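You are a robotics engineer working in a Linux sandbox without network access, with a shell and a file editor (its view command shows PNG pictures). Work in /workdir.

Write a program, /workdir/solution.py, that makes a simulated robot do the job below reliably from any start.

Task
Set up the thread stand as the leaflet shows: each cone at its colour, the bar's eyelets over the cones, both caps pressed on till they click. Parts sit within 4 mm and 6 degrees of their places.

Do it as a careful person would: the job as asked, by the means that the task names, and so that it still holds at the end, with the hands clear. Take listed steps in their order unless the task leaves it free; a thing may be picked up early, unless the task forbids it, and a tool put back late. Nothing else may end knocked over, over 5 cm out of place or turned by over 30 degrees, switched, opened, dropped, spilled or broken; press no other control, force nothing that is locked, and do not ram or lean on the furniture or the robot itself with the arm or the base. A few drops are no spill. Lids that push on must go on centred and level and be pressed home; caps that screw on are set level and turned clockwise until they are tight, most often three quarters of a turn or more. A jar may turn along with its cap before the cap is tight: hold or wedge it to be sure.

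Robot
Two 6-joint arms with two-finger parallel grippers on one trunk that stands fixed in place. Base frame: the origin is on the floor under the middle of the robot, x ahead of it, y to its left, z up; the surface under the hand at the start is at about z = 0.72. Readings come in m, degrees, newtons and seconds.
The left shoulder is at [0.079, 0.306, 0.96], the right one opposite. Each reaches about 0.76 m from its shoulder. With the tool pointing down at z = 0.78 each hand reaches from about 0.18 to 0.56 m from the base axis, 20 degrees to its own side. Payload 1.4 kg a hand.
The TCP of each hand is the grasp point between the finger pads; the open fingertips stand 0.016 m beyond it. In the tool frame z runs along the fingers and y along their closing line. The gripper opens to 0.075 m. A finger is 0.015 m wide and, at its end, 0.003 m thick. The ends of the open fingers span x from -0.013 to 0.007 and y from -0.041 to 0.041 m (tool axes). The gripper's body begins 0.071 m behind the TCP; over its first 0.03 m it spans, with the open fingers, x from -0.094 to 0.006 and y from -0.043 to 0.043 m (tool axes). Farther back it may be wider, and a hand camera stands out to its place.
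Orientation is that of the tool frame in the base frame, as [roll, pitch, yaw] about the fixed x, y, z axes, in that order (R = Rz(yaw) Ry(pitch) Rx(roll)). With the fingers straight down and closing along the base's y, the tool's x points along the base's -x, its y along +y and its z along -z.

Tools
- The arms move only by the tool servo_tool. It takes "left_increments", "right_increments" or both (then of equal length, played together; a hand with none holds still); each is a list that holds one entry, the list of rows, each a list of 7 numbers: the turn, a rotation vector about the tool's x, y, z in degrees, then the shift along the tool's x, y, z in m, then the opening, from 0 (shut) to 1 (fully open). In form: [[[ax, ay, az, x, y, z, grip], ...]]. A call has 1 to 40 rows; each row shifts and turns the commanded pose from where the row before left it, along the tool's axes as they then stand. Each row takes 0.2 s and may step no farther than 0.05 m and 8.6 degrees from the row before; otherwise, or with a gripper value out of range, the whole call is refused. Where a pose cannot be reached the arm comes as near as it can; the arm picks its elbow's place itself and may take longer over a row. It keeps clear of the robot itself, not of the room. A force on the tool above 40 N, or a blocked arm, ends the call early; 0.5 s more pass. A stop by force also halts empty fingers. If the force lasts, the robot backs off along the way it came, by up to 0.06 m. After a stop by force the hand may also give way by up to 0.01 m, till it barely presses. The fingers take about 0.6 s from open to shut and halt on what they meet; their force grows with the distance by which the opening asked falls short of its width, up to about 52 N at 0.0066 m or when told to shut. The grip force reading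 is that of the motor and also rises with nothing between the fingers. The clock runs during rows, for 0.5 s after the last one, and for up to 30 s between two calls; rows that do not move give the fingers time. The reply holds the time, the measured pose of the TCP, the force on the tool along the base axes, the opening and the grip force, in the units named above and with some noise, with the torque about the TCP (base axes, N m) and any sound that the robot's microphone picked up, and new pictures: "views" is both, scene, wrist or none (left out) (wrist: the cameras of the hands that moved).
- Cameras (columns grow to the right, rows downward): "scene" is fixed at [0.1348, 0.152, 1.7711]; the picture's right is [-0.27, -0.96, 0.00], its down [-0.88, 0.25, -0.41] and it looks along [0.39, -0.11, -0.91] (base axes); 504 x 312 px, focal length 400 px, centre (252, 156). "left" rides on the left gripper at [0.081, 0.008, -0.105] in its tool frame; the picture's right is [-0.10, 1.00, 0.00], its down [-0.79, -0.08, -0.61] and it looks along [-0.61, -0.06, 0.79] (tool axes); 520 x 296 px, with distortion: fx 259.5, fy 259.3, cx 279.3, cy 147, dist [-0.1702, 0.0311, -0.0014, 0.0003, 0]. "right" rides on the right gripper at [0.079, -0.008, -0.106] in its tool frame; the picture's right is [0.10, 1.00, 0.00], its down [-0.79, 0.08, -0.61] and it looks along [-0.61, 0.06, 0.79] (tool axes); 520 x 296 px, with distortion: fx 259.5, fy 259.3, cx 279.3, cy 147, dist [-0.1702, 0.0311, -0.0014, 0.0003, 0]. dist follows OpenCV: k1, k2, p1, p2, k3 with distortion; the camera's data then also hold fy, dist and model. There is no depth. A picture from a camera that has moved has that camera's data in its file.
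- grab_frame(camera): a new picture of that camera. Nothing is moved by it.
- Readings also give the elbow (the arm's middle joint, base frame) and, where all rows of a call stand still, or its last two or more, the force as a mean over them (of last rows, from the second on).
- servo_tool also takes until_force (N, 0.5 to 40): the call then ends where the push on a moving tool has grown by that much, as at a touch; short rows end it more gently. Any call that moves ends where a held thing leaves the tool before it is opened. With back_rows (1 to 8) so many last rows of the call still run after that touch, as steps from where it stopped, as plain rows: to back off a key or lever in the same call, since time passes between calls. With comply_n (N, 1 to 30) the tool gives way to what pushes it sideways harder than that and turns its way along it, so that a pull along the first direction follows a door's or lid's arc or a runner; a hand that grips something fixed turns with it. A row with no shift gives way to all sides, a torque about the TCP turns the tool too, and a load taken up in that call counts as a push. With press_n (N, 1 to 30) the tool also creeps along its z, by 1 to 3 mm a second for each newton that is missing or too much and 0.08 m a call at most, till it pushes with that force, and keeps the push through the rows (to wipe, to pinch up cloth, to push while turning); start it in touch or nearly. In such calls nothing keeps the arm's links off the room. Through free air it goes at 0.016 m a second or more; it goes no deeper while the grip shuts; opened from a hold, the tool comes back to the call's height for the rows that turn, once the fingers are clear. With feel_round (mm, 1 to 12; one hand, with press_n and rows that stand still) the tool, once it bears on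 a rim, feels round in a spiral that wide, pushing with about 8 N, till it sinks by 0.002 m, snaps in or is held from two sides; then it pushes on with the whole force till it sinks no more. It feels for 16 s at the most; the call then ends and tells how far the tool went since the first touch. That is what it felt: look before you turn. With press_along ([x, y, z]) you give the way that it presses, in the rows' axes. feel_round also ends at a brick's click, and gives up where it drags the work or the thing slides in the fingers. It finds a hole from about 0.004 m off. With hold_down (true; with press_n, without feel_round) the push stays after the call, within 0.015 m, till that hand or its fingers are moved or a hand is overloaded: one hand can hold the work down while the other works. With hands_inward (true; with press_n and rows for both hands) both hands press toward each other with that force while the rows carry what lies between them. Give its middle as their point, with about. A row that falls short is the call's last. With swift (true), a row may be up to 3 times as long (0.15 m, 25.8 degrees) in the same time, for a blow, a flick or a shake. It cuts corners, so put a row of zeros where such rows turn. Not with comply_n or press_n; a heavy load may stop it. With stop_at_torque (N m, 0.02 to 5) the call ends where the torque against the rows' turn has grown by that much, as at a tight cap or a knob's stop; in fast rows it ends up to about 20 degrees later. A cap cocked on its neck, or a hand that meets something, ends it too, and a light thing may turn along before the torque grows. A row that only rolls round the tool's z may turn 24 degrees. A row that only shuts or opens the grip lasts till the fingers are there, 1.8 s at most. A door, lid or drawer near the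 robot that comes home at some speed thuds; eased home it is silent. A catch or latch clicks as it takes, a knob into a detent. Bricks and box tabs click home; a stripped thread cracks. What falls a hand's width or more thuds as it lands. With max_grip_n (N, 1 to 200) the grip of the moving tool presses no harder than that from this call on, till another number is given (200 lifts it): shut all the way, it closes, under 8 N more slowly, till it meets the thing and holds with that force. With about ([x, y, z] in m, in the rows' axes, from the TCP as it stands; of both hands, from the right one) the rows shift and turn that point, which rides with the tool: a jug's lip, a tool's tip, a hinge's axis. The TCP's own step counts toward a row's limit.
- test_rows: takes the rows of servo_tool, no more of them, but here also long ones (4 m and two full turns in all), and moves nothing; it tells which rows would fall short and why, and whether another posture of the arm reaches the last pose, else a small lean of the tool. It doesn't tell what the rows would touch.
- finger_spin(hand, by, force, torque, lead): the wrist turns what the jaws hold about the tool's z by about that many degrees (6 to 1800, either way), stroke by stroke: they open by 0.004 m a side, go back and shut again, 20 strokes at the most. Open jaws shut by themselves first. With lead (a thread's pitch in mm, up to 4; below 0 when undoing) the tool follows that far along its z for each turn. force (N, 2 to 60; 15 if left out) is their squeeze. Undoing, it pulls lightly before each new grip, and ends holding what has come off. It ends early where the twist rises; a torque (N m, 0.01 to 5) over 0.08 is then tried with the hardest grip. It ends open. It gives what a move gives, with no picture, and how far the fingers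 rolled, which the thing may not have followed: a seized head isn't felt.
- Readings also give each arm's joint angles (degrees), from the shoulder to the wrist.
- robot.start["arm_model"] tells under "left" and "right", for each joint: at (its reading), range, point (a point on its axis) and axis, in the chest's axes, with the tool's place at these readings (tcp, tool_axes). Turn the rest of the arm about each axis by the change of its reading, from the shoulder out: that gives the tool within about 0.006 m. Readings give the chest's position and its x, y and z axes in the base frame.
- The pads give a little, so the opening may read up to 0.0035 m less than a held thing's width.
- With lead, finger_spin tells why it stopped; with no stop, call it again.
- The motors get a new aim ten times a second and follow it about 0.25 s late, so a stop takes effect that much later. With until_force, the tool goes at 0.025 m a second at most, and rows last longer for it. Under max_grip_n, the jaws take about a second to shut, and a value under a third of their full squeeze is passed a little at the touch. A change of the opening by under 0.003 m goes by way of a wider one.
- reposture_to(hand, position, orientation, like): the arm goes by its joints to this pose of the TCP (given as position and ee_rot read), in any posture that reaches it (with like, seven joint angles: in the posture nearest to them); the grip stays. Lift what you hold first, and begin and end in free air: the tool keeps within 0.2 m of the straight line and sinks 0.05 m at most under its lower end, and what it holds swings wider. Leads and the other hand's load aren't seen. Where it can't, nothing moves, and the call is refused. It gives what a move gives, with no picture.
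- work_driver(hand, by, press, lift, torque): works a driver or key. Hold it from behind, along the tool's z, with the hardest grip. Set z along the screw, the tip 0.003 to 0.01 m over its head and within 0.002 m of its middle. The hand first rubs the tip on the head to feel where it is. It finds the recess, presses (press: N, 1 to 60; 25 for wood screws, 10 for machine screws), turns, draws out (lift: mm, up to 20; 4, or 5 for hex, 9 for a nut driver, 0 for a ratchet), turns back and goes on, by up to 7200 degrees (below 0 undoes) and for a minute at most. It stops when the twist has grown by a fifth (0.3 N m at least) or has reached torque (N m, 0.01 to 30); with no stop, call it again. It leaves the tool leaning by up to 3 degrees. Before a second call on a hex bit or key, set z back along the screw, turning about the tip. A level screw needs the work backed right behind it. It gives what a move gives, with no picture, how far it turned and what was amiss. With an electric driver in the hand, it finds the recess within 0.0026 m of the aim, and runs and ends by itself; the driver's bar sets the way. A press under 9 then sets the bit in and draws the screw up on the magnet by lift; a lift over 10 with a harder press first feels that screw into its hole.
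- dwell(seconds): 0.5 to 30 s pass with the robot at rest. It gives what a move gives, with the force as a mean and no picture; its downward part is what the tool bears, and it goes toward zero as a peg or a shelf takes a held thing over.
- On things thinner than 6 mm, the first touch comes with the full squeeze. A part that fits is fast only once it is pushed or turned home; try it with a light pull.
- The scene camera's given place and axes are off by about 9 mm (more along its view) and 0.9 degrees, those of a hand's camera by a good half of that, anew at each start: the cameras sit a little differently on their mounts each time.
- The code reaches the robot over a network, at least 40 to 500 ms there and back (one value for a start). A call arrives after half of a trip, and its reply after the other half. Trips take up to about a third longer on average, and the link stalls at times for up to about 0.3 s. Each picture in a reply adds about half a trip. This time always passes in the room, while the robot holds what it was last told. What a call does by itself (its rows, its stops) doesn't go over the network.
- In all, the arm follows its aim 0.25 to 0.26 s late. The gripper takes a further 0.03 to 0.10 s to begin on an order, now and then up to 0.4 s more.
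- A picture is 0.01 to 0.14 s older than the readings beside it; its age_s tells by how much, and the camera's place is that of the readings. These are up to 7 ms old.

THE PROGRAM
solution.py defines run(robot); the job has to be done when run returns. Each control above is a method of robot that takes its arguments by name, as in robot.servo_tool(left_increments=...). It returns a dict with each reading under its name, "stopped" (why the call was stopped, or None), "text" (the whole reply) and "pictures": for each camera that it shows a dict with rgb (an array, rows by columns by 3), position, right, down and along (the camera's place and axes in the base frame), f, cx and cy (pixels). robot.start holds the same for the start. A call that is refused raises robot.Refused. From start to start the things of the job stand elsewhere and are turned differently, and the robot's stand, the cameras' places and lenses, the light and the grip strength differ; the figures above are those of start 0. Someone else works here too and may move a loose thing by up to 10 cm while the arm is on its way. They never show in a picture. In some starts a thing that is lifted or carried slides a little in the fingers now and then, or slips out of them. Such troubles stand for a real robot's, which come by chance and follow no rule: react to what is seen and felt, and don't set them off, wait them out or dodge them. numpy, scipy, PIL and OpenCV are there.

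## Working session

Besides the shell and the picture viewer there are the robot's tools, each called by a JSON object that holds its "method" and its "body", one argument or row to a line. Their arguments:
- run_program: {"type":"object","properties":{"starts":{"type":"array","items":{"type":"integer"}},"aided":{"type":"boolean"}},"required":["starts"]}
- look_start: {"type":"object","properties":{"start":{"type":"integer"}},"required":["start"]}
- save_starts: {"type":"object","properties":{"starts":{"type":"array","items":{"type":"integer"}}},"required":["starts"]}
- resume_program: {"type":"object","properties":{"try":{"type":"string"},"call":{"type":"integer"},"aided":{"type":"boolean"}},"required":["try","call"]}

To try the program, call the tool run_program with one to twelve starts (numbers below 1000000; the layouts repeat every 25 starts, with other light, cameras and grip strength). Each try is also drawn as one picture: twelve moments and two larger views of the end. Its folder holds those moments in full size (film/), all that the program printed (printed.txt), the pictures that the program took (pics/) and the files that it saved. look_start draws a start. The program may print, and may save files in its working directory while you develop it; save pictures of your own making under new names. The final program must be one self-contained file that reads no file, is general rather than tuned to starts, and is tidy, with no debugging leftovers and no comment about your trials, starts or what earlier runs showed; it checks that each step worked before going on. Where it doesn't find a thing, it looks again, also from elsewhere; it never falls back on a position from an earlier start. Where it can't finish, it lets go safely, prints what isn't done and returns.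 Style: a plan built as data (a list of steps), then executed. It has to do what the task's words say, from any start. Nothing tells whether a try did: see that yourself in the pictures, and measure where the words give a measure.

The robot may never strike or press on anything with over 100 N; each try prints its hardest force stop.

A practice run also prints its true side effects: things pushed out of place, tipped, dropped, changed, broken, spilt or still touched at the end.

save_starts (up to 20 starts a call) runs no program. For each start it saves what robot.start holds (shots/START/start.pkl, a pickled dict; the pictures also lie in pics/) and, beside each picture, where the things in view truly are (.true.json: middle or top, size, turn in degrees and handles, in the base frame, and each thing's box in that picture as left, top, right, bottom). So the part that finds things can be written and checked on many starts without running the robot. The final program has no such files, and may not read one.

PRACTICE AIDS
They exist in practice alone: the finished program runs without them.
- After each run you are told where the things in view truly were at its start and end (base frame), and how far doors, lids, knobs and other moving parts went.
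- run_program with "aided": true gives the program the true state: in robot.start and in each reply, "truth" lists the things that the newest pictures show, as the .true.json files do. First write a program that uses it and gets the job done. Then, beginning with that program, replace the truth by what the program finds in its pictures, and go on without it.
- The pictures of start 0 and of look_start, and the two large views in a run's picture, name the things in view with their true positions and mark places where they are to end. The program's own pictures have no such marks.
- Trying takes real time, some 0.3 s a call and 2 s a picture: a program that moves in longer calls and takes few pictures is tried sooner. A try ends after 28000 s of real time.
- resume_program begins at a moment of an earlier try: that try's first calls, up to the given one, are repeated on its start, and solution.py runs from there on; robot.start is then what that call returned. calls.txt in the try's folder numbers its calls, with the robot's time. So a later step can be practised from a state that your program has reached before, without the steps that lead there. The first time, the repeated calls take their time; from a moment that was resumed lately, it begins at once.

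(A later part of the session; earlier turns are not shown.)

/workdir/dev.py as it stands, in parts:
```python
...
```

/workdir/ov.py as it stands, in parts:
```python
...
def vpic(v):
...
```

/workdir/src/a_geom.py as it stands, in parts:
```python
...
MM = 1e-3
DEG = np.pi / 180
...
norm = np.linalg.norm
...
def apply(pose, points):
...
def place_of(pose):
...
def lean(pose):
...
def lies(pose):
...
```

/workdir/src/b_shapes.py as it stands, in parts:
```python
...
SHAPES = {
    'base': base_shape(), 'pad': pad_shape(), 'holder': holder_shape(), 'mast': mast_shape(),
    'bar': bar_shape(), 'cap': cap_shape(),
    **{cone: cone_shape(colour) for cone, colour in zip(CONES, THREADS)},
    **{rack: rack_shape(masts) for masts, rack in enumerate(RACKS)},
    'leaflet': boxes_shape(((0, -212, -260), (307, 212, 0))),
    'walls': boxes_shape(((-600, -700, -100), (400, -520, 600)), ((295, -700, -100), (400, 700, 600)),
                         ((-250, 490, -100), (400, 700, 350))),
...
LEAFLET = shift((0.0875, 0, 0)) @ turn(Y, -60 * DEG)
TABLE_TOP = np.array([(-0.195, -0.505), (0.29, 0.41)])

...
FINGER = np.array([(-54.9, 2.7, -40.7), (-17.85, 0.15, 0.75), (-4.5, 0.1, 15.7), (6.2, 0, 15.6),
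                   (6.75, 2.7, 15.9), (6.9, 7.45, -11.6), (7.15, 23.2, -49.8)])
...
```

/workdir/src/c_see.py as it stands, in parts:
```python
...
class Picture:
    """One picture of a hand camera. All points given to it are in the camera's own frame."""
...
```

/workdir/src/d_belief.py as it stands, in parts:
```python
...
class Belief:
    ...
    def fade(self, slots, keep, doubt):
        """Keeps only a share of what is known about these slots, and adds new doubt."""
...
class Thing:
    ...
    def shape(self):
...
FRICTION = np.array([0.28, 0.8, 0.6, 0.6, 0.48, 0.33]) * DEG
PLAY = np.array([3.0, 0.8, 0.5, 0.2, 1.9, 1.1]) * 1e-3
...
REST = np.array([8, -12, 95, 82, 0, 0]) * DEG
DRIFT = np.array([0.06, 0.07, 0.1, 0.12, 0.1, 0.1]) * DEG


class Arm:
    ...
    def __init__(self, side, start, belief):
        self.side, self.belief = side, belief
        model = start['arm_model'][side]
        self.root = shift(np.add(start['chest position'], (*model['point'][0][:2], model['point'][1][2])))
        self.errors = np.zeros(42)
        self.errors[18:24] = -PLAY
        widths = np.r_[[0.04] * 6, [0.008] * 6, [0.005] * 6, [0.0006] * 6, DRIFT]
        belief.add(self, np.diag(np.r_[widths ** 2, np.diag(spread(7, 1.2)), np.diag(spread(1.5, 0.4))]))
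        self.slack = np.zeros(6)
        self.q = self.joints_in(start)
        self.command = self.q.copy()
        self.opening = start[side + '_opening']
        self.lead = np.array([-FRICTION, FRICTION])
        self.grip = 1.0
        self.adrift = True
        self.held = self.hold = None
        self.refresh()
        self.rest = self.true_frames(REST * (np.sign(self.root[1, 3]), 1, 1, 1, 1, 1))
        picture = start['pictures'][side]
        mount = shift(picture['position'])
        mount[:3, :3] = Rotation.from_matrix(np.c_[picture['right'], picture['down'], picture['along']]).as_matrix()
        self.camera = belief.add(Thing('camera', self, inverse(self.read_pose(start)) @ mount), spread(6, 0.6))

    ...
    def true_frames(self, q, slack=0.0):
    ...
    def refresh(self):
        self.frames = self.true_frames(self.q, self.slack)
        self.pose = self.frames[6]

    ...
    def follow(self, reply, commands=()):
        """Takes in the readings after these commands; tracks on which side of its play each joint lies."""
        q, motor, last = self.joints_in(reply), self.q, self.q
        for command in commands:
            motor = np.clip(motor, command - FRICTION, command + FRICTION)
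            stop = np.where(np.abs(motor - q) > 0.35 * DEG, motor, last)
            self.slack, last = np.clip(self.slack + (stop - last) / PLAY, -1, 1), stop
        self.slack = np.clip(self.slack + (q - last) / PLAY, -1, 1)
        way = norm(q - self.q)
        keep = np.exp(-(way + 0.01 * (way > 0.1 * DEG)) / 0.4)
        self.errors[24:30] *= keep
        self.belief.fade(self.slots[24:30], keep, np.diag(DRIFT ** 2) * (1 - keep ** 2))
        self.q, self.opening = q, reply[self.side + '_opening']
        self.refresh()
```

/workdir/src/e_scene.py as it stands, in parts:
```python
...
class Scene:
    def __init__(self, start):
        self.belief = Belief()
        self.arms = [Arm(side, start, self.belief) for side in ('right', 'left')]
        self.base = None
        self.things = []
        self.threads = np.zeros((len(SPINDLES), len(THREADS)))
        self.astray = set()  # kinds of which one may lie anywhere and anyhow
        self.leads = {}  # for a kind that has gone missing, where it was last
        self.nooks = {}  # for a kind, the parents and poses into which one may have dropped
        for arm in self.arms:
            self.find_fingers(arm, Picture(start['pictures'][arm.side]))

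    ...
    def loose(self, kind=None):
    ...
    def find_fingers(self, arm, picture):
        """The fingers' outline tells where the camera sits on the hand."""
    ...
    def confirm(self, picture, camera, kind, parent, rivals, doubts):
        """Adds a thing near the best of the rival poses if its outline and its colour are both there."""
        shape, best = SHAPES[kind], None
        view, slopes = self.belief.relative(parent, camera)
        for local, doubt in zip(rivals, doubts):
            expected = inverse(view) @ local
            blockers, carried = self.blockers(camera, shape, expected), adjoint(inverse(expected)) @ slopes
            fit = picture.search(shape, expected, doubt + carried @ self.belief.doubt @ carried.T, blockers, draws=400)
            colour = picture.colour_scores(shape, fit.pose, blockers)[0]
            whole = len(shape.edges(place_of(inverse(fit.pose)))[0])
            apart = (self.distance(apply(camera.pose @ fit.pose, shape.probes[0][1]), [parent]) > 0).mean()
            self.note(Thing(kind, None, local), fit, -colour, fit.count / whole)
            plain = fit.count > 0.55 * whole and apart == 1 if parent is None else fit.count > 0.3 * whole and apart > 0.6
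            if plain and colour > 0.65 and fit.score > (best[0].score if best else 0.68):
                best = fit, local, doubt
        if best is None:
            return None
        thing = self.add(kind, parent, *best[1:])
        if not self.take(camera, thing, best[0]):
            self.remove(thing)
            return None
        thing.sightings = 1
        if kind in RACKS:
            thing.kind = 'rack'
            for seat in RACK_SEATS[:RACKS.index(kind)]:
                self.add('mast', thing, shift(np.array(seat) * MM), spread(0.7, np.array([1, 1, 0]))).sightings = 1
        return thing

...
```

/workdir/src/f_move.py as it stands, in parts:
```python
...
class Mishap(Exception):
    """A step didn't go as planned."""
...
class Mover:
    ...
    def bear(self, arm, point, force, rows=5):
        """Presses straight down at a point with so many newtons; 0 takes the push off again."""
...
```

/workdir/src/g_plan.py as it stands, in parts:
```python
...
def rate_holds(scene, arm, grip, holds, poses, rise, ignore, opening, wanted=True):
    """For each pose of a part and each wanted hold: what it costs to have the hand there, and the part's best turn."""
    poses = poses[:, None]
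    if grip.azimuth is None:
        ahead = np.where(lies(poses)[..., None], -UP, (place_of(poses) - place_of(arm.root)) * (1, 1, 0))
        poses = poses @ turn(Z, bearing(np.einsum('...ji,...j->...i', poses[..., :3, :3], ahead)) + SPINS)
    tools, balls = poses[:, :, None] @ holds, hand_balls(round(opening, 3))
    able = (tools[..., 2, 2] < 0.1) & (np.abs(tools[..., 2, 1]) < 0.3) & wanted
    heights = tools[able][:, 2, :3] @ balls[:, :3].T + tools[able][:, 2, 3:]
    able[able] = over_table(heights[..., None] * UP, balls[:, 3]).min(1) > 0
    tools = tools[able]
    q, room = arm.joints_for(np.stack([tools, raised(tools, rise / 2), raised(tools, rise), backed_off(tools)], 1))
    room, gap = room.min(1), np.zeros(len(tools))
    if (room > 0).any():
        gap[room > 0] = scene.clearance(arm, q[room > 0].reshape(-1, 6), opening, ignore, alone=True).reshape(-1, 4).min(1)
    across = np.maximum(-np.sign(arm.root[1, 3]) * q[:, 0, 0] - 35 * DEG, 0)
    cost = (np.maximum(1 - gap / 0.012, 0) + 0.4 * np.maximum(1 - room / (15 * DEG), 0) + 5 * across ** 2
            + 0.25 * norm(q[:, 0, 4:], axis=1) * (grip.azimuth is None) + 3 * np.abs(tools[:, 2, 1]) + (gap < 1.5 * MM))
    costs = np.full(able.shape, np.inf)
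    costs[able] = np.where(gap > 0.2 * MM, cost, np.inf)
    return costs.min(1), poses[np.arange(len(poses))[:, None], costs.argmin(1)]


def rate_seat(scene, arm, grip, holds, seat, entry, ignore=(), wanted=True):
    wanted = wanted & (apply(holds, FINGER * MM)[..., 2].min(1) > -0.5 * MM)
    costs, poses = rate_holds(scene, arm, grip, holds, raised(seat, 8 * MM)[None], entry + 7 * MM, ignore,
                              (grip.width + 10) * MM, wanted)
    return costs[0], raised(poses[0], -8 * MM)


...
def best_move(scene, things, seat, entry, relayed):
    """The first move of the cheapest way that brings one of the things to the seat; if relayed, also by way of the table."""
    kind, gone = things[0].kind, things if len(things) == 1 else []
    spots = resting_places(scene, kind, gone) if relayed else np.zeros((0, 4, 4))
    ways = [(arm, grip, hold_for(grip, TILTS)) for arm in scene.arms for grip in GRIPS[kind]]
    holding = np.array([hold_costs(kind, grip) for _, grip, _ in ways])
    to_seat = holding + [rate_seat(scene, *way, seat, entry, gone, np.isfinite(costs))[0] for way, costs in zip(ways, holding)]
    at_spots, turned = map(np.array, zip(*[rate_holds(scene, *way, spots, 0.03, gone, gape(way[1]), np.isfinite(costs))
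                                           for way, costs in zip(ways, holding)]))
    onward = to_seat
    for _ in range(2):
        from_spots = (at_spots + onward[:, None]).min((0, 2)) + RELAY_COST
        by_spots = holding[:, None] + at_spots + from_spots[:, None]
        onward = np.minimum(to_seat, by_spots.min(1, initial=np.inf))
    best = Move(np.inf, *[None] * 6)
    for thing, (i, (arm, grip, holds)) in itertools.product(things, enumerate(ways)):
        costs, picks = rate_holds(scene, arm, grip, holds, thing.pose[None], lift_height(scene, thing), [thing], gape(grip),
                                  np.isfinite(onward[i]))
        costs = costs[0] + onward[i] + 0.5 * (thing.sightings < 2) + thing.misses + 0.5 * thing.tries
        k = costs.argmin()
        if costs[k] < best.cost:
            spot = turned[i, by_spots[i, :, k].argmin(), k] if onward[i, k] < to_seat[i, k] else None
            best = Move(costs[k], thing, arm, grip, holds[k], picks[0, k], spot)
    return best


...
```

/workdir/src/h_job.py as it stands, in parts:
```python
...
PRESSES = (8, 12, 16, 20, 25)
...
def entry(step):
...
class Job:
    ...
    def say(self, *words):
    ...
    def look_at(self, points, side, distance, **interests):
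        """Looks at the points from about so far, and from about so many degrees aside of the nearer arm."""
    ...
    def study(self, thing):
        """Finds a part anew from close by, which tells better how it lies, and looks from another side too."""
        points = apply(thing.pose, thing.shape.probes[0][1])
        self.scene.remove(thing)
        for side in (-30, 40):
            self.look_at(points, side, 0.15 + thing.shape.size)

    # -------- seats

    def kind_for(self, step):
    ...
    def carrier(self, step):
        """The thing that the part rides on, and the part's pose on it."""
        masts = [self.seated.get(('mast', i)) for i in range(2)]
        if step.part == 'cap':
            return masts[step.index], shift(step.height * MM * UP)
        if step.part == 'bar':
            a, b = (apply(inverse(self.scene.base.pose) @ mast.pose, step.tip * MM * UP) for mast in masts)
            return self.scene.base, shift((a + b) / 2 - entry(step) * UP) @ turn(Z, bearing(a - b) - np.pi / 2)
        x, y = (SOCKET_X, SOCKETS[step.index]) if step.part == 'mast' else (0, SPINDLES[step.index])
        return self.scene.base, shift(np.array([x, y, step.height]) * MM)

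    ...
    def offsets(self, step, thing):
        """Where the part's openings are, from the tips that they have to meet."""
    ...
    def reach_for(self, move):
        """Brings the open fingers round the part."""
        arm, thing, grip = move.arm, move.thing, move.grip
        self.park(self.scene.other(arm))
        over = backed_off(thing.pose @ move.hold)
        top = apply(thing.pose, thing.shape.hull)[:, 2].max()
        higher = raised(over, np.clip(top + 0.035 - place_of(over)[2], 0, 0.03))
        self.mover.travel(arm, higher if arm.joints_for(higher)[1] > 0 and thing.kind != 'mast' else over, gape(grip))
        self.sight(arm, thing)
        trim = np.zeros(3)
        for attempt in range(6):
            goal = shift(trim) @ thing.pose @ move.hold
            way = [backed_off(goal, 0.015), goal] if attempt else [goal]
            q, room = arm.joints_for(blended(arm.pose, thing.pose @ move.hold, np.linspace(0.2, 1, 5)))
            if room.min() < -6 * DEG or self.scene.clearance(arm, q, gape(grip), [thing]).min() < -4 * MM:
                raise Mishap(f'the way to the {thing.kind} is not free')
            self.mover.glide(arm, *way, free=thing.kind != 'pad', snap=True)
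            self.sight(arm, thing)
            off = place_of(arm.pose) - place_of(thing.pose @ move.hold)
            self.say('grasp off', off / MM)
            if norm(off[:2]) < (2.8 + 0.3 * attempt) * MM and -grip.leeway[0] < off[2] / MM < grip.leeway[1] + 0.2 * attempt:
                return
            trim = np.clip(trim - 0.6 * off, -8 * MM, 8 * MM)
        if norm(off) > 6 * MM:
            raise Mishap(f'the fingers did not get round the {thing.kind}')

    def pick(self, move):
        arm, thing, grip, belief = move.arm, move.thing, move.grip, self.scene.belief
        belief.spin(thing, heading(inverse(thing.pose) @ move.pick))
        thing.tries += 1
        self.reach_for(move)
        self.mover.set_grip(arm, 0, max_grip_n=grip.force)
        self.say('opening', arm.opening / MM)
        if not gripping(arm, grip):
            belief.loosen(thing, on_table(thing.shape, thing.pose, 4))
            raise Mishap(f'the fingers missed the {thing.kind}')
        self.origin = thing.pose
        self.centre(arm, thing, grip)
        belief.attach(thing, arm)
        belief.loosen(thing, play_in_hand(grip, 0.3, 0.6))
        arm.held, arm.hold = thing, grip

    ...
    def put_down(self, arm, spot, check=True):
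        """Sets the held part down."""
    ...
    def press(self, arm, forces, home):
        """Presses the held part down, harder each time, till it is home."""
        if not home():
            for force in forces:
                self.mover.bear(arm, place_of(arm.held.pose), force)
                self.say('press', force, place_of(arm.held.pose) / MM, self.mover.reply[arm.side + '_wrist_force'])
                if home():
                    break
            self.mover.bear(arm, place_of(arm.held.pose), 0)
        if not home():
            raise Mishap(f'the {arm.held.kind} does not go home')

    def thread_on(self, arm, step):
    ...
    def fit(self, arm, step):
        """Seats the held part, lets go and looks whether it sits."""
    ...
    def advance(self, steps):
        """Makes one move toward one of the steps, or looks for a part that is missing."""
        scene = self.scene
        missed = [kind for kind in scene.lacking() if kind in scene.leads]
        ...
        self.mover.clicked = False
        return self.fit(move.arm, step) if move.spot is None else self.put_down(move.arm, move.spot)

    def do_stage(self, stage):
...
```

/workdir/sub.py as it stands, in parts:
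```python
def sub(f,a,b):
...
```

View /workdir/v/a.png

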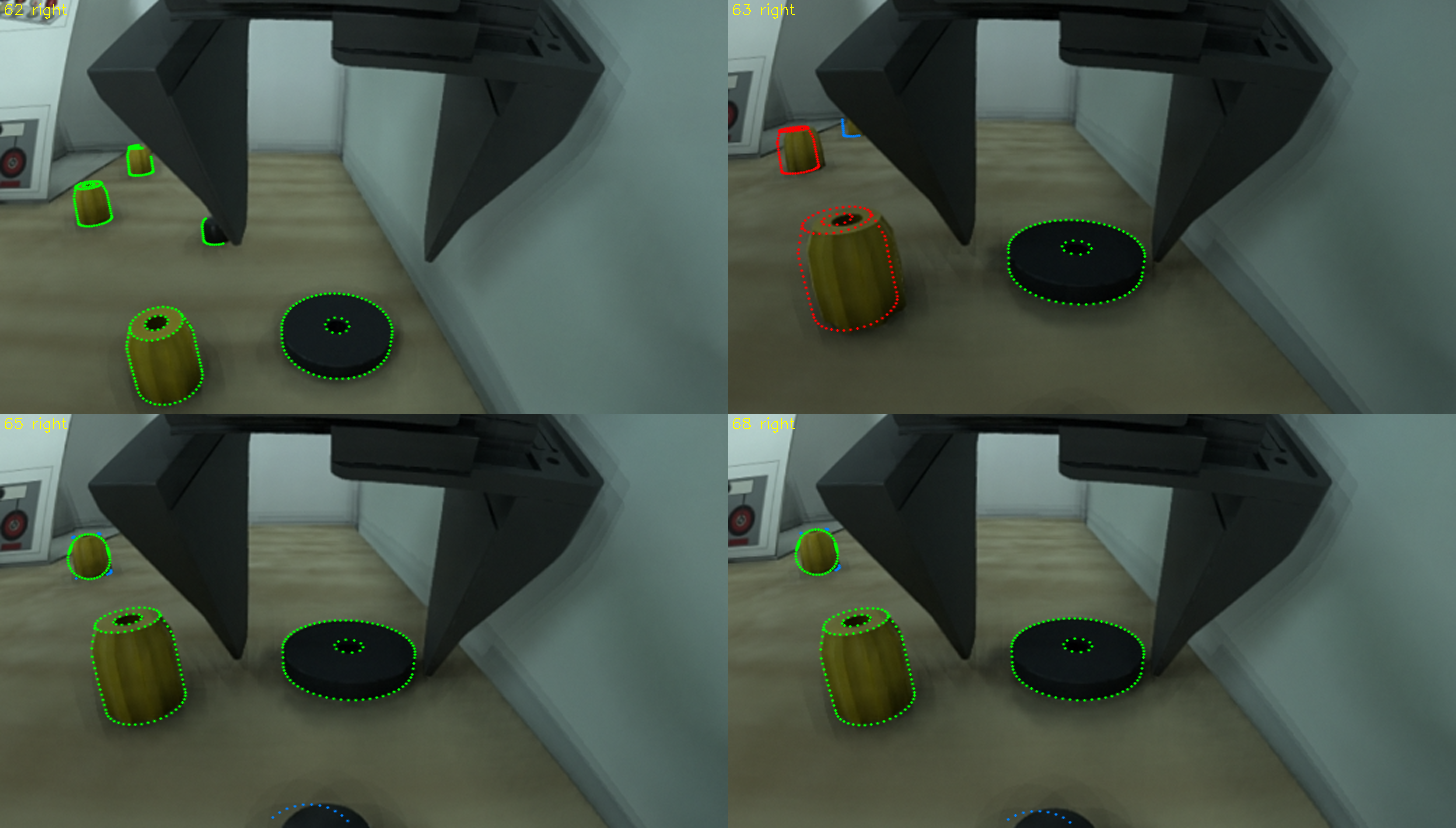

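```bash
cd /workdir; cp -r src src_v3; cat > e1.py <<'EOF'
from sub import sub
sub('b_shapes.py',"((-600, -700, -100), (400, -520, 600)), ((295, -700, -100), (400, 700, 600)),","((-600, -700, -100), (400, -502, 600)), ((288, -700, -100), (400, 700, 600)),")
sub('b_shapes.py',"TABLE_TOP = np.array([(-0.195, -0.505), (0.29, 0.41)])","TABLE_TOP = np.array([(-0.195, -0.502), (0.288, 0.41)])")
# contact model
sub('d_belief.py',"DRIFT = np.array([0.06, 0.07, 0.1, 0.12, 0.1, 0.1]) * DEG\n","DRIFT = np.array([0.06, 0.07, 0.1, 0.12, 0.1, 0.1]) * DEG\nFLEX = 0.08  # what share of a joint's strain bends the link beyond it\n")
sub('d_belief.py',"        self.slack = np.zeros(6)\n","        self.slack, self.strain = np.zeros(6), np.zeros(6)\n")
sub('d_belief.py',"self.frames = self.true_frames(self.q, self.slack)","self.frames = self.true_frames(self.q - FLEX * self.strain, self.slack)")
sub('d_belief.py','''        self.slack = np.clip(self.slack + (q - last) / PLAY, -1, 1)
        way = norm(q - self.q)
        keep = np.exp(-(way + 0.01 * (way > 0.1 * DEG)) / 0.4)
        self.errors[24:30] *= keep
        self.belief.fade(self.slots[24:30], keep, np.diag(DRIFT ** 2) * (1 - keep ** 2))
        self.q, self.opening = q, reply[self.side + '_opening']
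''','''        lag = commands[-1] - q if len(commands) else np.zeros(6)
        strain = lag - np.clip(lag, -2.5 * FRICTION, 2.5 * FRICTION)
        self.slack = np.where(strain, np.sign(strain), np.clip(self.slack + (q - last) / PLAY, -1, 1))
        way = norm(q - self.q) + 10 * norm(strain - self.strain)
        keep = np.exp(-(way + 0.01 * (way > 0.1 * DEG)) / 0.4)
        self.errors[24:30] *= keep
        self.belief.fade(self.slots[24:30], keep, np.diag(DRIFT ** 2 + (2 * FLEX * norm(strain)) ** 2) * (1 - keep ** 2))
        self.q, self.strain, self.opening = q, strain, reply[self.side + '_opening']
''')
sub('d_belief.py','''        """Takes in the readings after these commands; tracks on which side of its play each joint lies."""''','''        """Takes in the readings after these commands: on which side of its play each joint lies, and
        its strain, which is its lag beyond what friction explains."""''')
# failures
sub('e_scene.py',"        for arm in self.arms:\n            self.find_fingers(arm, Picture(start['pictures'][arm.side]))","        self.letdowns = []  # poses of a hand at which something went wrong\n        for arm in self.arms:\n            self.find_fingers(arm, Picture(start['pictures'][arm.side]))")
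sub('e_scene.py','''            if plain and colour > 0.65 and fit.score > (best[0].score if best else 0.68):
                best = fit, local, doubt
''','''            score = fit.score - 0.04 * (lean(local) > 45 * DEG)
            if plain and colour > 0.65 and score > best_score:
                best, best_score = (fit, local, doubt), score
''')
sub('e_scene.py',"        shape, best = SHAPES[kind], None\n","        shape, best, best_score = SHAPES[kind], None, 0.68\n")
sub('g_plan.py','''    costs = np.full(able.shape, np.inf)
''','''    for letdown in scene.letdowns:
        cost += 0.7 * np.exp(-(((tools - letdown)[:, :3] / (0.5, 0.5, 0.5, 0.03)) ** 2).sum((1, 2)))
    costs = np.full(able.shape, np.inf)
''')
sub('g_plan.py','''    wanted = wanted & (apply(holds, FINGER * MM)[..., 2].min(1) > -0.5 * MM)
''','')
sub('g_plan.py','''    to_seat = holding + [rate_seat(scene, *way, seat, entry, gone, np.isfinite(costs))[0] for way, costs in zip(ways, holding)]
''','''    seatable = np.isfinite(holding) & [apply(holds, FINGER * MM)[..., 2].min(1) > -0.5 * MM for _, _, holds in ways]
    to_seat = holding + [rate_seat(scene, *way, seat, entry, gone, wanted)[0] for way, wanted in zip(ways, seatable)]
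''')
sub('h_job.py','''            trim = np.clip(trim - 0.6 * off, -8 * MM, 8 * MM)
        if norm(off) > 6 * MM:
            raise Mishap(f'the fingers did not get round the {thing.kind}')
''','''            if norm(arm.strain) > 1.5 * DEG:
                break
            trim = np.clip(trim - 0.6 * off, -8 * MM, 8 * MM)
        if norm(off) > 6 * MM:
            raise Mishap(f'the fingers did not get round the {thing.kind}')
''')
sub('h_job.py',"self.say('grasp off', off / MM)","self.say('grasp off', off / MM, 'strain %.1f' % (norm(arm.strain) / DEG))")
sub('h_job.py','''        thing.tries += 1
        self.reach_for(move)
''','''        thing.tries += 1
        self.scene.letdowns.append(thing.pose @ move.hold)
        self.reach_for(move)
''')
sub('h_job.py','''        return self.fit(move.arm, step) if move.spot is None else self.put_down(move.arm, move.spot)
''','''        if move.spot is None:
            self.fit(move.arm, step)
        else:
            self.put_down(move.arm, move.spot)
        scene.letdowns.pop()
''')
sub('h_job.py','''        """Presses the held part down, harder each time, till it is home."""
        if not home():
            for force in forces:
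                self.mover.bear(arm, place_of(arm.held.pose), force)
                self.say('press', force, place_of(arm.held.pose) / MM, self.mover.reply[arm.side + '_wrist_force'])
                if home():
                    break
            self.mover.bear(arm, place_of(arm.held.pose), 0)
        if not home():
            raise Mishap(f'the {arm.held.kind} does not go home')
''','''        """Presses the held part down, harder each time, till it is home."""
        if not home():
            for force in forces:
                self.mover.bear(arm, place_of(arm.held.pose), force)
                self.say('press', force, place_of(arm.held.pose) / MM, self.mover.reply[arm.side + '_wrist_force'])
                if home():
                    break
            self.mover.bear(arm, place_of(arm.held.pose), 0)
''')
sub('h_job.py','''        if step.part == 'cap':
            self.press(arm, PRESSES, lambda: self.mover.clicked)
        else:
            self.press(arm, PRESSES[:2], lambda: self.offsets(step, thing)[:, 2].max() + entry(step) < 4 * MM)
''','''
        def over_seat():
            return self.offsets(step, thing)[:, 2].max() + entry(step)

        if step.part == 'cap':
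            self.press(arm, PRESSES, lambda: self.mover.clicked)
        else:
            self.press(arm, PRESSES[:2], lambda: over_seat() < 7 * MM)
        if not self.mover.clicked and (step.part == 'cap' or over_seat() > 12 * MM):
            raise Mishap(f'the {thing.kind} does not go home')
''')
sub('h_job.py','''        for side in (-30, 40):
            self.look_at(points, side, 0.15 + thing.shape.size)
''','''        for side in (-30, 40):
            self.look_at(points, side, 0.15 + thing.shape.size)
        for other in self.scene.loose(thing.kind):
            other.sightings += norm(other.middle - thing.middle) < 0.03
''')
EOF
python e1.py && python build.py && grep -n "def lower" -A12 src/h_job.py | head -5; (time python t12.py 009_start4 009_start7) 2>&1 | cut -c1-400
```

```text
267:    def lower(self, arm, goal):
268-        """Takes the held part down to a pose, or as far as it goes."""
269-        thing = arm.held
270-        for _ in range(3):
271-            before = thing.middle[2]
009_start4 [0.5  0.02 0.72] 17s lack [] n 21 astray set() dict_keys([])
  pad 0  r  c0.49 t40 0s ;  pad 1  r  c0.24 t25 0s ;  pad 2  r  c0.21 t15 0s ;  pad 3  r  c0.34 t35 0s ;
  holder 0  r  c0.22 t40 0s ;  holder 1  r  c0.03 t25 0s ;  holder 2  r  c0.01 t25 0s ;  holder 3  r  c0.01 t25 0s ;
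  cone 3  l  c0.16 t35 0s ;  cone 2  l  c0.01 t25 0s ;  cone 1  l  c0.01 t25 0s ;  cone 0  l  c0.01 t25 0s ;
  mast 0  l  c0.01 t50 1s ;  mast 1  l  c0.01 t50 1s ;
  bar 0  r 2 c0.66 t35 0s ;
  cap 0  r  c0.48 t45 0s ;  cap 1  r  c0.16 t35 0s ;
009_start7 [0.5  0.02 0.72] 16s lack [] n 21 astray set() dict_keys([])
  pad 0  r  c0.46 t35 0s ;  pad 1  r  c0.24 t25 1s ;  pad 2  r  c0.22 t15 1s ;  pad 3  r  c0.25 t25 0s ;
  holder 0  r  c0.22 t40 0s ;  holder 1  r  c0.04 t25 0s ;  holder 2  r  c0.01 t25 0s ;  holder 3  r  c0.86 t50 0s ;
  cone 3  l  c0.12 t30 0s ;  cone 2  l  c0.02 t25 0s ;  cone 1  l  c0.01 t25 0s ;  cone 0  l  c0.01 t25 0s ;
  mast 0  l  c0.02 t50 1s ;  mast 1  l  c0.03 t50 1s ;
  bar 0  l 3 c0.55 t25 0s ;
  cap 0  r  c0.43 t45 0s ;  cap 1  r  c0.16 t35 0s ;

real	0m47.535s
user	0m54.199s
sys	0m0.687s
```

{"method": "run_program", "body": {
  "starts": [44,32,33,30]
}}

```text
start 44: the program ran to its end; ended at 712 s after 212 calls; force stops 0; side effects: none; picture: runs/017_start44/film.png
truly, at the start (base frame, m): cone pad middle [0.434, -0.179, 0.724], turned 31.0 degrees; cone holder middle [0.552, -0.493, 0.735], turned -120.0 degrees; thread cone middle [0.56, 0.184, 0.767], turned -150.0 degrees; cone pad middle [0.556, -0.361, 0.724], turned 159.0 degrees; cone holder middle [0.547, -0.252, 0.735], turned 133.0 degrees; thread cone middle [0.455, 0.27, 0.767], turned -177.0 degrees; cone pad middle [0.75, -0.3, 0.724], turned 11.0 degrees; cone holder middle [0.444, -0.334, 0.735], turned -172.0 degrees; thread cone middle [0.469, 0.193, 0.767], turned -71.0 degrees; cone pad middle [0.661, -0.419, 0.724], turned -18.0 degrees; cone holder middle [0.397, -0.465, 0.735], turned -125.0 degrees; thread cone middle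 [0.59, 0.268, 0.767], turned -131.0 degrees; mast middle [0.716, 0.31, 0.817], turned 22.0 degrees; mast middle [0.743, 0.243, 0.817], turned 22.0 degrees; guide bar middle [0.43, 0.011, 0.726], turned 79.0 degrees; mast cap middle [0.433, -0.256, 0.728], turned -44.0 degrees
truly, at the end (base frame, m): cone pad middle [0.557, 0.082, 0.738], turned 66.0 degrees; thread cone middle [0.556, 0.083, 0.789], turned -161.0 degrees; cone pad middle [0.556, 0.008, 0.738], turned -154.0 degrees; thread cone middle [0.558, 0.008, 0.789], turned 157.0 degrees; cone pad middle [0.557, -0.142, 0.738], turned 20.0 degrees; thread cone middle [0.558, -0.068, 0.789], turned -101.0 degrees; cone pad middle [0.556, -0.067, 0.738], turned 19.0 degrees; thread cone middle [0.556, -0.142, 0.789], turned -144.0 degrees; mast middle [0.613, 0.045, 0.827], turned -5.0 degrees; mast middle [0.613, -0.105, 0.827], turned -10.0 degrees; guide bar middle [0.588, -0.031, 0.905], turned -90.0 degrees; mast cap middle [0.613, -0.105, 0.92], turned -31.0 degrees; mast cap middle [0.613, 0.045, 0.92], turned -69.0 degrees; iron middle [0.524, 0.519, 0.936], turned 0.0 degrees
truly, parts that move: iron heat dial turns from 0 (shut) to 270 (open) degrees: 0 at the start, 0 to 0 on the way, 0 at the end

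start 32: the program ran to its end; ended at 745 s after 228 calls; force stops 0; side effects: none; picture: runs/017_start32/film.png
truly, at the start (base frame, m): cone pad middle [0.547, -0.334, 0.724], turned -106.0 degrees; cone holder middle [0.486, -0.344, 0.735], turned 1.0 degrees; thread cone middle [0.542, 0.261, 0.767], turned -87.0 degrees; cone pad middle [0.421, -0.175, 0.724], turned -2.0 degrees; cone holder middle [0.746, -0.235, 0.735], turned 117.0 degrees; thread cone middle [0.34, 0.344, 0.767], turned -34.0 degrees; cone pad middle [0.53, -0.178, 0.724], turned -13.0 degrees; cone holder middle [0.677, -0.292, 0.735], turned 18.0 degrees; thread cone middle [0.419, 0.258, 0.767], turned -129.0 degrees; cone pad middle [0.668, -0.364, 0.724], turned -72.0 degrees; cone holder middle [0.406, -0.292, 0.735], turned 18.0 degrees; thread cone middle [0.556, 0.361, 0.767], turned 154.0 degrees; mast middle [0.659, 0.353, 0.817], turned -6.0 degrees; mast middle [0.652, 0.281, 0.817], turned -6.0 degrees; guide bar middle [0.389, 0.038, 0.726], turned -84.0 degrees; mast cap middle [0.481, -0.245, 0.728], turned -48.0 degrees
truly, at the end (base frame, m): cone pad middle [0.506, 0.057, 0.738], turned -64.0 degrees; thread cone middle [0.506, 0.133, 0.789], turned -103.0 degrees; cone pad middle [0.507, -0.018, 0.738], turned 11.0 degrees; thread cone middle [0.507, 0.058, 0.789], turned -71.0 degrees; cone pad middle [0.507, -0.093, 0.738], turned -3.0 degrees; thread cone middle [0.508, -0.018, 0.789], turned -157.0 degrees; cone pad middle [0.507, 0.133, 0.738], turned -20.0 degrees; thread cone middle [0.506, -0.093, 0.789], turned 106.0 degrees; mast middle [0.563, 0.095, 0.827], turned -34.0 degrees; mast middle [0.563, -0.055, 0.827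], turned -38.0 degrees; guide bar middle [0.537, 0.02, 0.905], turned -90.0 degrees; mast cap middle [0.563, -0.055, 0.92], turned -28.0 degrees; mast cap middle [0.563, 0.094, 0.92], turned -143.0 degrees; iron heat dial middle [0.489, 0.57, 0.94], turned to 0.0 degrees (shut 0.0, open 270.0); iron middle [0.474, 0.569, 0.936], turned 0.0 degrees; mast block middle [0.655, 0.317, 0.738], turned -96.0 degrees
truly, parts that move: iron heat dial turns from 0 (shut) to 270 (open) degrees: 0 at the start, 0 to 0 on the way, 0 at the end

start 33: the program ran to its end; ended at 652 s after 207 calls; force stops 0; side effects: none; picture: runs/017_start33/film.png
truly, at the start (base frame, m): cone pad middle [0.672, -0.464, 0.724], turned -23.0 degrees; cone holder middle [0.637, -0.305, 0.735], turned -46.0 degrees; thread cone middle [0.501, 0.271, 0.767], turned -15.0 degrees; cone pad middle [0.384, -0.47, 0.724], turned 161.0 degrees; cone holder middle [0.307, -0.35, 0.735], turned 117.0 degrees; thread cone middle [0.393, 0.228, 0.767], turned 4.0 degrees; cone pad middle [0.453, -0.276, 0.724], turned 166.0 degrees; cone holder middle [0.377, -0.383, 0.735], turned -132.0 degrees; thread cone middle [0.313, 0.208, 0.767], turned -80.0 degrees; cone pad middle [0.691, -0.382, 0.724], turned 67.0 degrees; cone holder middle [0.549, -0.319, 0.735], turned -58.0 degrees; thread cone middle [0.369, 0.301, 0.767], turned 2.0 degrees; mast middle [0.635, 0.304, 0.817], turned -16.0 degrees; mast middle [0.615, 0.235, 0.817], turned -16.0 degrees; guide bar middle [0.34, -0.12, 0.726], turned -88.0 degrees; mast cap middle [0.375, -0.335, 0.728], turned 62.0 degrees
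truly, at the end (base frame, m): cone pad middle [0.456, -0.068, 0.738], turned 14.0 degrees; thread cone middle [0.458, 0.084, 0.789], turned -40.0 degrees; cone pad middle [0.457, 0.007, 0.738], turned -118.0 degrees; thread cone middle [0.456, 0.008, 0.789], turned -20.0 degrees; cone pad middle [0.457, 0.083, 0.738], turned -151.0 degrees; thread cone middle [0.458, -0.068, 0.789], turned -109.0 degrees; cone pad middle [0.458, -0.143, 0.738], turned 90.0 degrees; thread cone middle [0.457, -0.143, 0.789], turned -46.0 degrees; mast middle [0.513, 0.045, 0.827], turned -47.0 degrees; mast middle [0.513, -0.105, 0.827], turned -52.0 degrees; guide bar middle [0.487, -0.029, 0.905], turned -90.0 degrees; mast cap middle [0.513, -0.105, 0.92], turned 94.0 degrees; mast cap middle [0.513, 0.045, 0.92], turned -135.0 degrees; iron middle [0.424, 0.519, 0.936], turned 0.0 degrees; mast block middle [0.624, 0.27, 0.738], turned -106.0 degrees; thread stand base middle [0.472, -0.03, 0.761], turned -90.0 degrees

start 30: the program ran to its end; ended at 693 s after 213 calls; force stops 0; side effects: none; picture: runs/017_start30/film.png
truly, at the start (base frame, m): cone pad middle [0.319, -0.173, 0.724], turned -112.0 degrees; cone holder middle [0.311, -0.37, 0.735], turned -88.0 degrees; thread cone middle [0.496, 0.228, 0.767], turned 55.0 degrees; cone pad middle [0.624, -0.395, 0.724], turned -172.0 degrees; cone holder middle [0.669, -0.252, 0.735], turned 20.0 degrees; thread cone middle [0.363, 0.341, 0.767], turned 4.0 degrees; cone pad middle [0.398, -0.196, 0.724], turned -176.0 degrees; cone holder middle [0.464, -0.236, 0.735], turned -171.0 degrees; thread cone middle [0.362, 0.222, 0.767], turned -57.0 degrees; cone pad middle [0.538, -0.297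, 0.724], turned -19.0 degrees; cone holder middle [0.472, -0.312, 0.735], turned -99.0 degrees; thread cone middle [0.511, 0.318, 0.767], turned -18.0 degrees; mast middle [0.637, 0.367, 0.817], turned -6.0 degrees; mast middle [0.629, 0.296, 0.817], turned -6.0 degrees; guide bar middle [0.346, 0.022, 0.726], turned -95.0 degrees; mast cap middle [0.295, -0.329, 0.728], turned -80.0 degrees
truly, at the end (base frame, m): cone pad middle [0.456, -0.093, 0.738], turned -109.0 degrees; thread cone middle [0.457, 0.133, 0.789], turned 43.0 degrees; cone pad middle [0.457, 0.132, 0.738], turned -115.0 degrees; thread cone middle [0.456, 0.057, 0.789], turned -34.0 degrees; cone pad middle [0.456, -0.018, 0.738], turned -155.0 degrees; thread cone middle [0.457, -0.018, 0.789], turned -80.0 degrees; cone pad middle [0.456, 0.057, 0.738], turned 23.0 degrees; thread cone middle [0.457, -0.093, 0.789], turned -65.0 degrees; mast middle [0.513, -0.055, 0.827], turned -51.0 degrees; mast middle [0.513, 0.095, 0.827], turned -31.0 degrees; guide bar middle [0.488, 0.02, 0.905], turned -90.0 degrees; mast cap middle [0.513, -0.055, 0.92], turned 18.0 degrees; mast cap middle [0.513, 0.095, 0.92], turned 89.0 degrees; iron heat dial middle [0.439, 0.57, 0.94], turned to 0.0 degrees (shut 0.0, open 270.0); iron middle [0.424, 0.569, 0.936], turned 0.0 degrees; mast block middle [0.632, 0.332, 0.738], turned -96.0 degrees
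truly, parts that move: iron heat dial turns from 0 (shut) to 270 (open) degrees: 0 at the start, 0 to 0 on the way, 0 at the end
```

```bash
cd /workdir; python sm.py 017
```

```text
##### 017_start30 213 END real=1098
 {13    misses [('rack', 0.55, 93, 0.3, 0.92)]}  {14    misses [('rack', 0.51, 59, 0.2, 0.58)]}  {15    misses [('rack', 0.53, 90, 0.2, 0.88)]}  | 15 pad0 r c0.51 t30 gg {21 held True [ 0.4   0.1   0.43 -1.83  0.42  0.02]} aaaeel | 29 pad1 r c0.30 t20 gg {35 held True [ 0.92 -0.1   0.11 -2.22 -0.16  0.01]} ael | 40 pad2 r c0.21 t10 ggael | 51 pad3 r c0.20 t5 ggaael | 63 holder0 r c0.29 t30 gaael | 74 holder1 r c0.10 t25 gaael | 85 holder2 r c0.04 t20  {87 MISHAP a place is out of reach}  | 87 holder2 r c0.06 t35 gael | 99 holder3 r c0.73 t25 gael | 109 cone3 l c0.18 t25  {111    misses [('rack', 0.53, 69, 0.5, 0.68)]} gael | 120 cone2 l c0.05 t25 gael | 130 cone1 l c0.02 t25  {131    misses [('rack', 0.51, 89, 0.2, 0.86)]} ggael | 141 cone0 l c0.02 t25  {142    misses [('rack', 0.53, 88, 0.3, 0.81)]} gael | 151 mast0 l c0.02 t50 gaaeel | 163 mast1 l c0.04 t50 gaael | 174 bar0 l c0.08 t40 gael | 184 cap0 r c0.31 t40 gaaaell*p | 200 cap1 r c0.40 t25 gael*p
##### 017_start32 228 END real=1204
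15 pad0 r c0.48 t40 g {20 held True [ 1.4   0.17  3.41  2.46  0.23 -0.06]} aaelll | 28 pad1 r c0.24 t25 gaaeeael | 42 pad2 r c0.22 t15 gg {48 held True [ 1.08 -0.24  0.52 -2.87 -0.36  0.01]} aaael | 55 pad3 r c0.23 t25 gg {61 held True [ 0.93  0.2   0.48  2.34  0.48 -0.02]} ael | 66 holder0 r c0.22 t40 gaaeel | 78 holder1 r c0.04 t25 gaael | 89 holder2 r c0.02 t25 ggaael | 101 holder3 r c0.92 t50 gaeeaee {113 watch [0.43 0.08 0.89] 0.3292450816773822 [ 0.16 -0.08 -4.58]}  {113 watched [ 0.17 -0.08 -4.56]} ael | 119 cone3 l c0.13 t30 gael | 130 cone2 l c0.02 t25 ggael | 141 cone1 l c0.02 t25 gggael | 153 cone0 l c0.02 t25 gael | 163 mast0 l c0.02 t50 g {166    misses [('mast', 0.34, 95, 0.7, 0.67)]} gg {168    misses [('mast', 0.31, 94, 0.8, 0.67)]} gaaaeel | 179 mast1 l c1.02 t50 gaaaaeel | 193 bar0 l c0.55 t25 gael | 203 cap0 r c0.56 t45 ggael*p | 217 cap1 r c0.19 t35 gae*l
##### 017_start33 207 END real=1020
14 pad0 r c0.38 t20 g {19 held True [0.22 0.35 0.09 1.9  1.17 0.03]} aael | 25 pad1 r c0.39 t35 ggael | 36 pad2 r c0.35 t35 gaael | 47 pad3 r c0.36 t40 g {52 held True [ 1.58 -0.03  0.93  0.4  -0.29  0.03]} aael | 58 holder0 r c0.17 t25 gael | 68 holder1 r c0.04 t25 g {73 held True [ 2.12  0.07  0.91  0.23 -0.21  0.01]} aael | 79 holder2 r c0.05 t25 gaaael | 91 holder3 r c0.07 t15 ggg {98 held True [-0.16 -0.18  0.17 -1.78  0.37  0.01]} ael | 103 cone3 l c0.32 t35 gaael | 115 cone2 l c0.12 t25 ggael | 126 cone1 l c0.04 t25 gael | 136 cone0 l c0.03 t25 gael | 146 mast0 l c0.03 t50 gaaaael | 159 mast1 l c0.09 t50 gaael | 170 bar0 r c0.11 t45 gael | 181 cap0 r c0.20 t35 gggaael*p | 196 cap1 r c0.10 t25 gga* {204 held None [-0.01 -0.    0.    0.    0.    0.01]} e
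##### 017_start44 212 END real=1109
15 pad0 r c0.42 t40 g {20 held True [ 1.62  0.16  1.05  0.46 -0.3   0.02]} ael | 25 pad1 r c0.30 t30 g {30 held True [1.54 0.22 0.83 1.9  0.3  0.01]} aael | 36 pad2 r c0.31 t35 gaael | 47 pad3 r c1.27 t50 gael | 57 holder0 r c0.10 t40 gaeel | 68 holder1 r c0.04 t30 gael | 78 holder2 r c0.01 t25 gaaeel | 90 holder3 r c0.24 t50 gael | 100 cone3 l c0.37 t50 gaael | 112 cone2 l c0.13 t40 gael | 122 cone1 l c0.06 t30 gael | 132 cone0 l c0.04 t25 gael | 142 mast0 l c0.05 t50 gaael | 153 mast1 l c0.09 t60 gaaael | 165 bar0 l RELAY c1.01 t25 gl | 174 bar0 l c0.61 t45 gaael | 185 cap0 r c0.78 t50 gael*p | 198 cap1 r c0.28 t40 gaael*p
```

View /workdir/runs/017_start44/film.png

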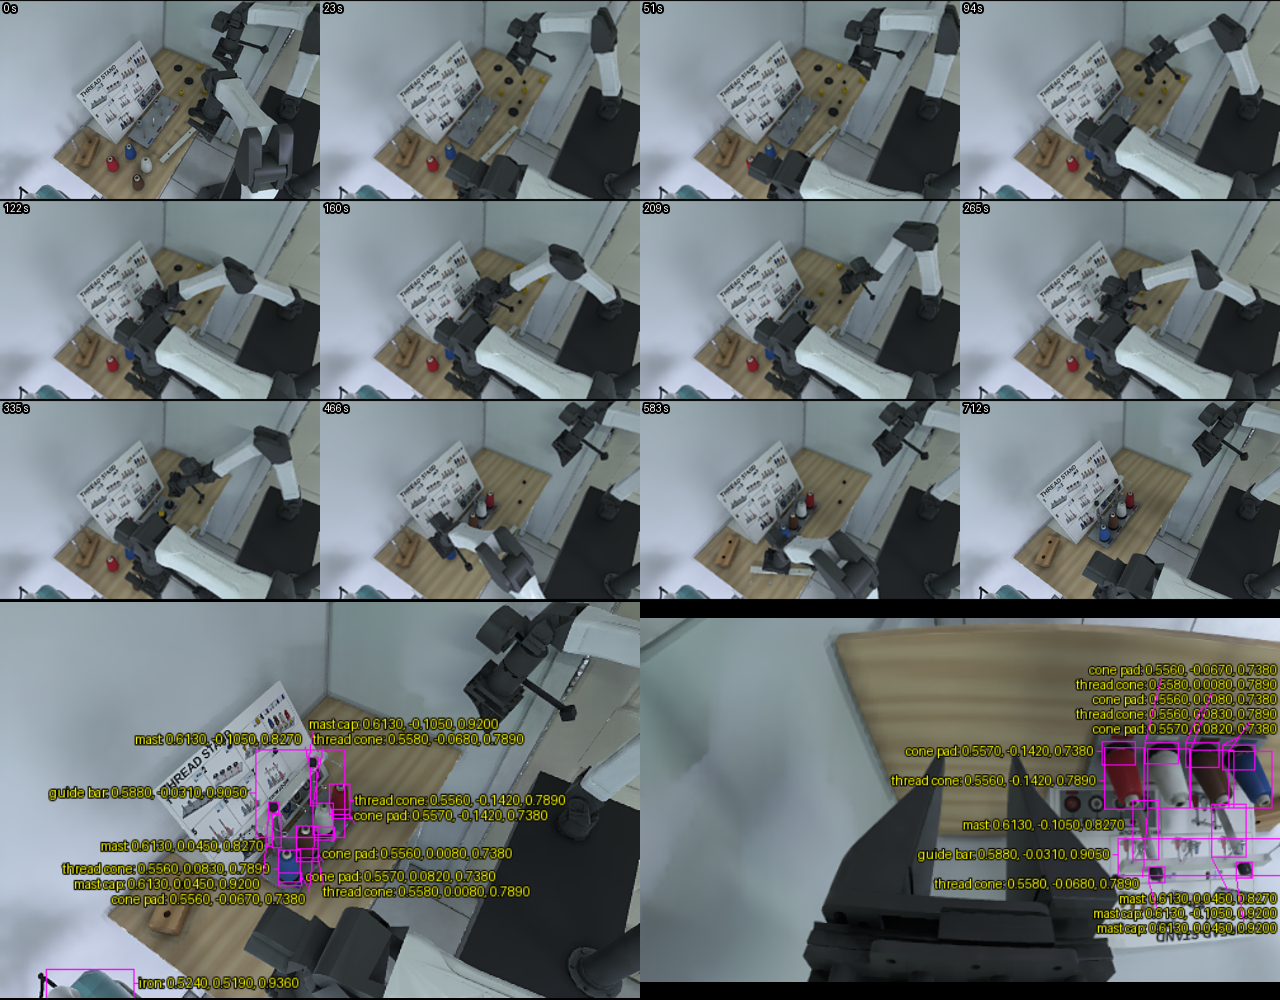

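```bash
cd /workdir; tail -22 runs/017_start33/out.txt | cut -c1-200; python rl.py 017_start33 201-205 | cut -c1-330; grep -A4 "^85 ==" runs/017_start30/out.txt; python rl.py 017_start30 85-88 | cut -c1-600; python ov.py 017_start33 1.4 2 202 204 207; cp v/a.png v/b.png;  python ov.py 017_start32 1.4 2 164 165 166 168 
```

```text
186 opening 18.8
188 held True [-0.1  -0.05  0.01  0.1   0.   -0.01]
189 aim [-1.79 -0.9  -6.97] 0.8 deg
190 aim [-1.05  0.05 -0.95] 0.7 deg
191 held True [-0.06 -0.02 -0.01  0.1  -0.17 -0.  ]
191 engage [-0.52  0.09 -7.11]
192 lower [0.92 1.36 2.91]
193 TEXT heard: snap
193 press 8 [505.73  45.51 910.6 ] [-3.5, -2.5, 9.4]
196 seated True [-0.01 -0.03  0.87 -0.07 -0.07 -0.  ]
196 CHECKPOINT t=618 real=973
196 == ('cap', 1) direct right (0, 0, 10) cost 0.10 tilt 25 [ 0.38 -0.34  0.72] lean 0
198 grasp off [ 4.7  -2.15  0.13] strain 0.0
199 grasp off [-0.14  0.8  -1.12] strain 0.0
200 opening 18.2
202 held True [-0.01 -0.01  0.11  0.03 -0.15 -0.01]
203 aim [-1.3   0.02 -0.84] 0.4 deg
204 TEXT heard: snap
204 held None [-0.01 -0.    0.    0.    0.    0.01]
204 engage [ 0.78  0.38 -8.37]
206 seated True [-0.    0.29  0.55 -0.02 -0.05  0.  ]
207 END real=1020
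201 t=634.7 right 9 rows {'views': 'none'} [0.3737, -0.3354, 0.7715] [-5.4, 17.8, 0.0, 140.6, -5.1, 91.7, -0.7] F [0.7, 0.3, -3.0] op 0.0182 60.2 ['head pan, tilt: [-9.8, 59.8]']
202 t=639.6 right 21 rows {'views': 'wrist'} [0.5109, -0.1044, 0.9626] [23.8, 35.0, 0.0, 64.0, 54.3, 90.4, -1.8] F [-10.43, -3.5, -4.44] op 0.0182 60.1 ['head pan, tilt: [-9.8, 59.8]']
203 t=641.8 right 7 rows {'views': 'none'} [0.5089, -0.1027, 0.9475] [24.2, 34.9, 0.0, 67.6, 51.2, 90.9, -2.0] F [5.5, 1.7, 1.2] op 0.0182 59.5 ['head pan, tilt: [-9.8, 59.8]']
204 t=644.1 right 9 rows {'views': 'wrist'} [0.5121, -0.1041, 0.9346] [23.8, 34.8, 0.0, 70.7, 47.5, 90.5, -2.2] F [4.1, 3.0, 4.4] op 0.0182 60.4 ['head pan, tilt: [-9.8, 59.8]', 'heard: snap']
205 t=645.5 right 2 rows {'views': 'none'} [0.512, -0.1042, 0.9344] [23.8, 34.9, 0.0, 70.7, 47.5, 90.5, -2.2] F [1.18, 0.94, 2.3] op 0.0303 0.0 ['head pan, tilt: [-9.8, 59.8]']
85 == ('holder', 2) direct right (0, 0, 17) cost 0.04 tilt 20 [ 0.31 -0.38  0.72] lean 0
87 MISHAP a place is out of reach
87 CHECKPOINT t=290 real=422
87 == ('holder', 2) direct right (0, 0, 17) cost 0.06 tilt 35 [ 0.67 -0.26  0.72] lean 0
91 grasp off [-0.33  0.11  1.59] strain 0.0
85 t=281.1 right 9 rows {'views': 'wrist'} [0.4492, 0.0532, 0.8031] [42.1, 50.2, 0.0, 74.7, 28.7, 89.8, 0.2] F [4.3, 4.6, -1.4] op 0.0382 0.1 []
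86 t=287.8 right 25 rows {'views': 'wrist'} [0.2985, -0.3703, 0.7958] [-15.6, 3.1, 0.0, 148.8, 6.9, 91.6, 1.2] F [4.69, -1.02, -1.0] op 0.0472 0.0 []
87 t=289.9 right 12 rows {'views': 'wrist'} [0.2978, -0.3688, 0.7805] [-15.8, 7.2, 0.0, 149.2, 3.4, 90.7, 0.6] F [0.4, -0.1, 1.9] op 0.0472 0.0 ["right hand out of reach, approached as far as the arm can: row 4 (row 4: the arm would meet the robot's body; short by 0.003 m and 0.0 degrees)"]
88 t=291.3 right 1 rows {'views': 'none'} [0.2977, -0.3688, 0.7804] [-15.8, 7.2, 0.0, 149.3, 3.4, 90.7, 0.6] F [0.09, 0.93, 2.11] op 0.0472 0.1 []
```

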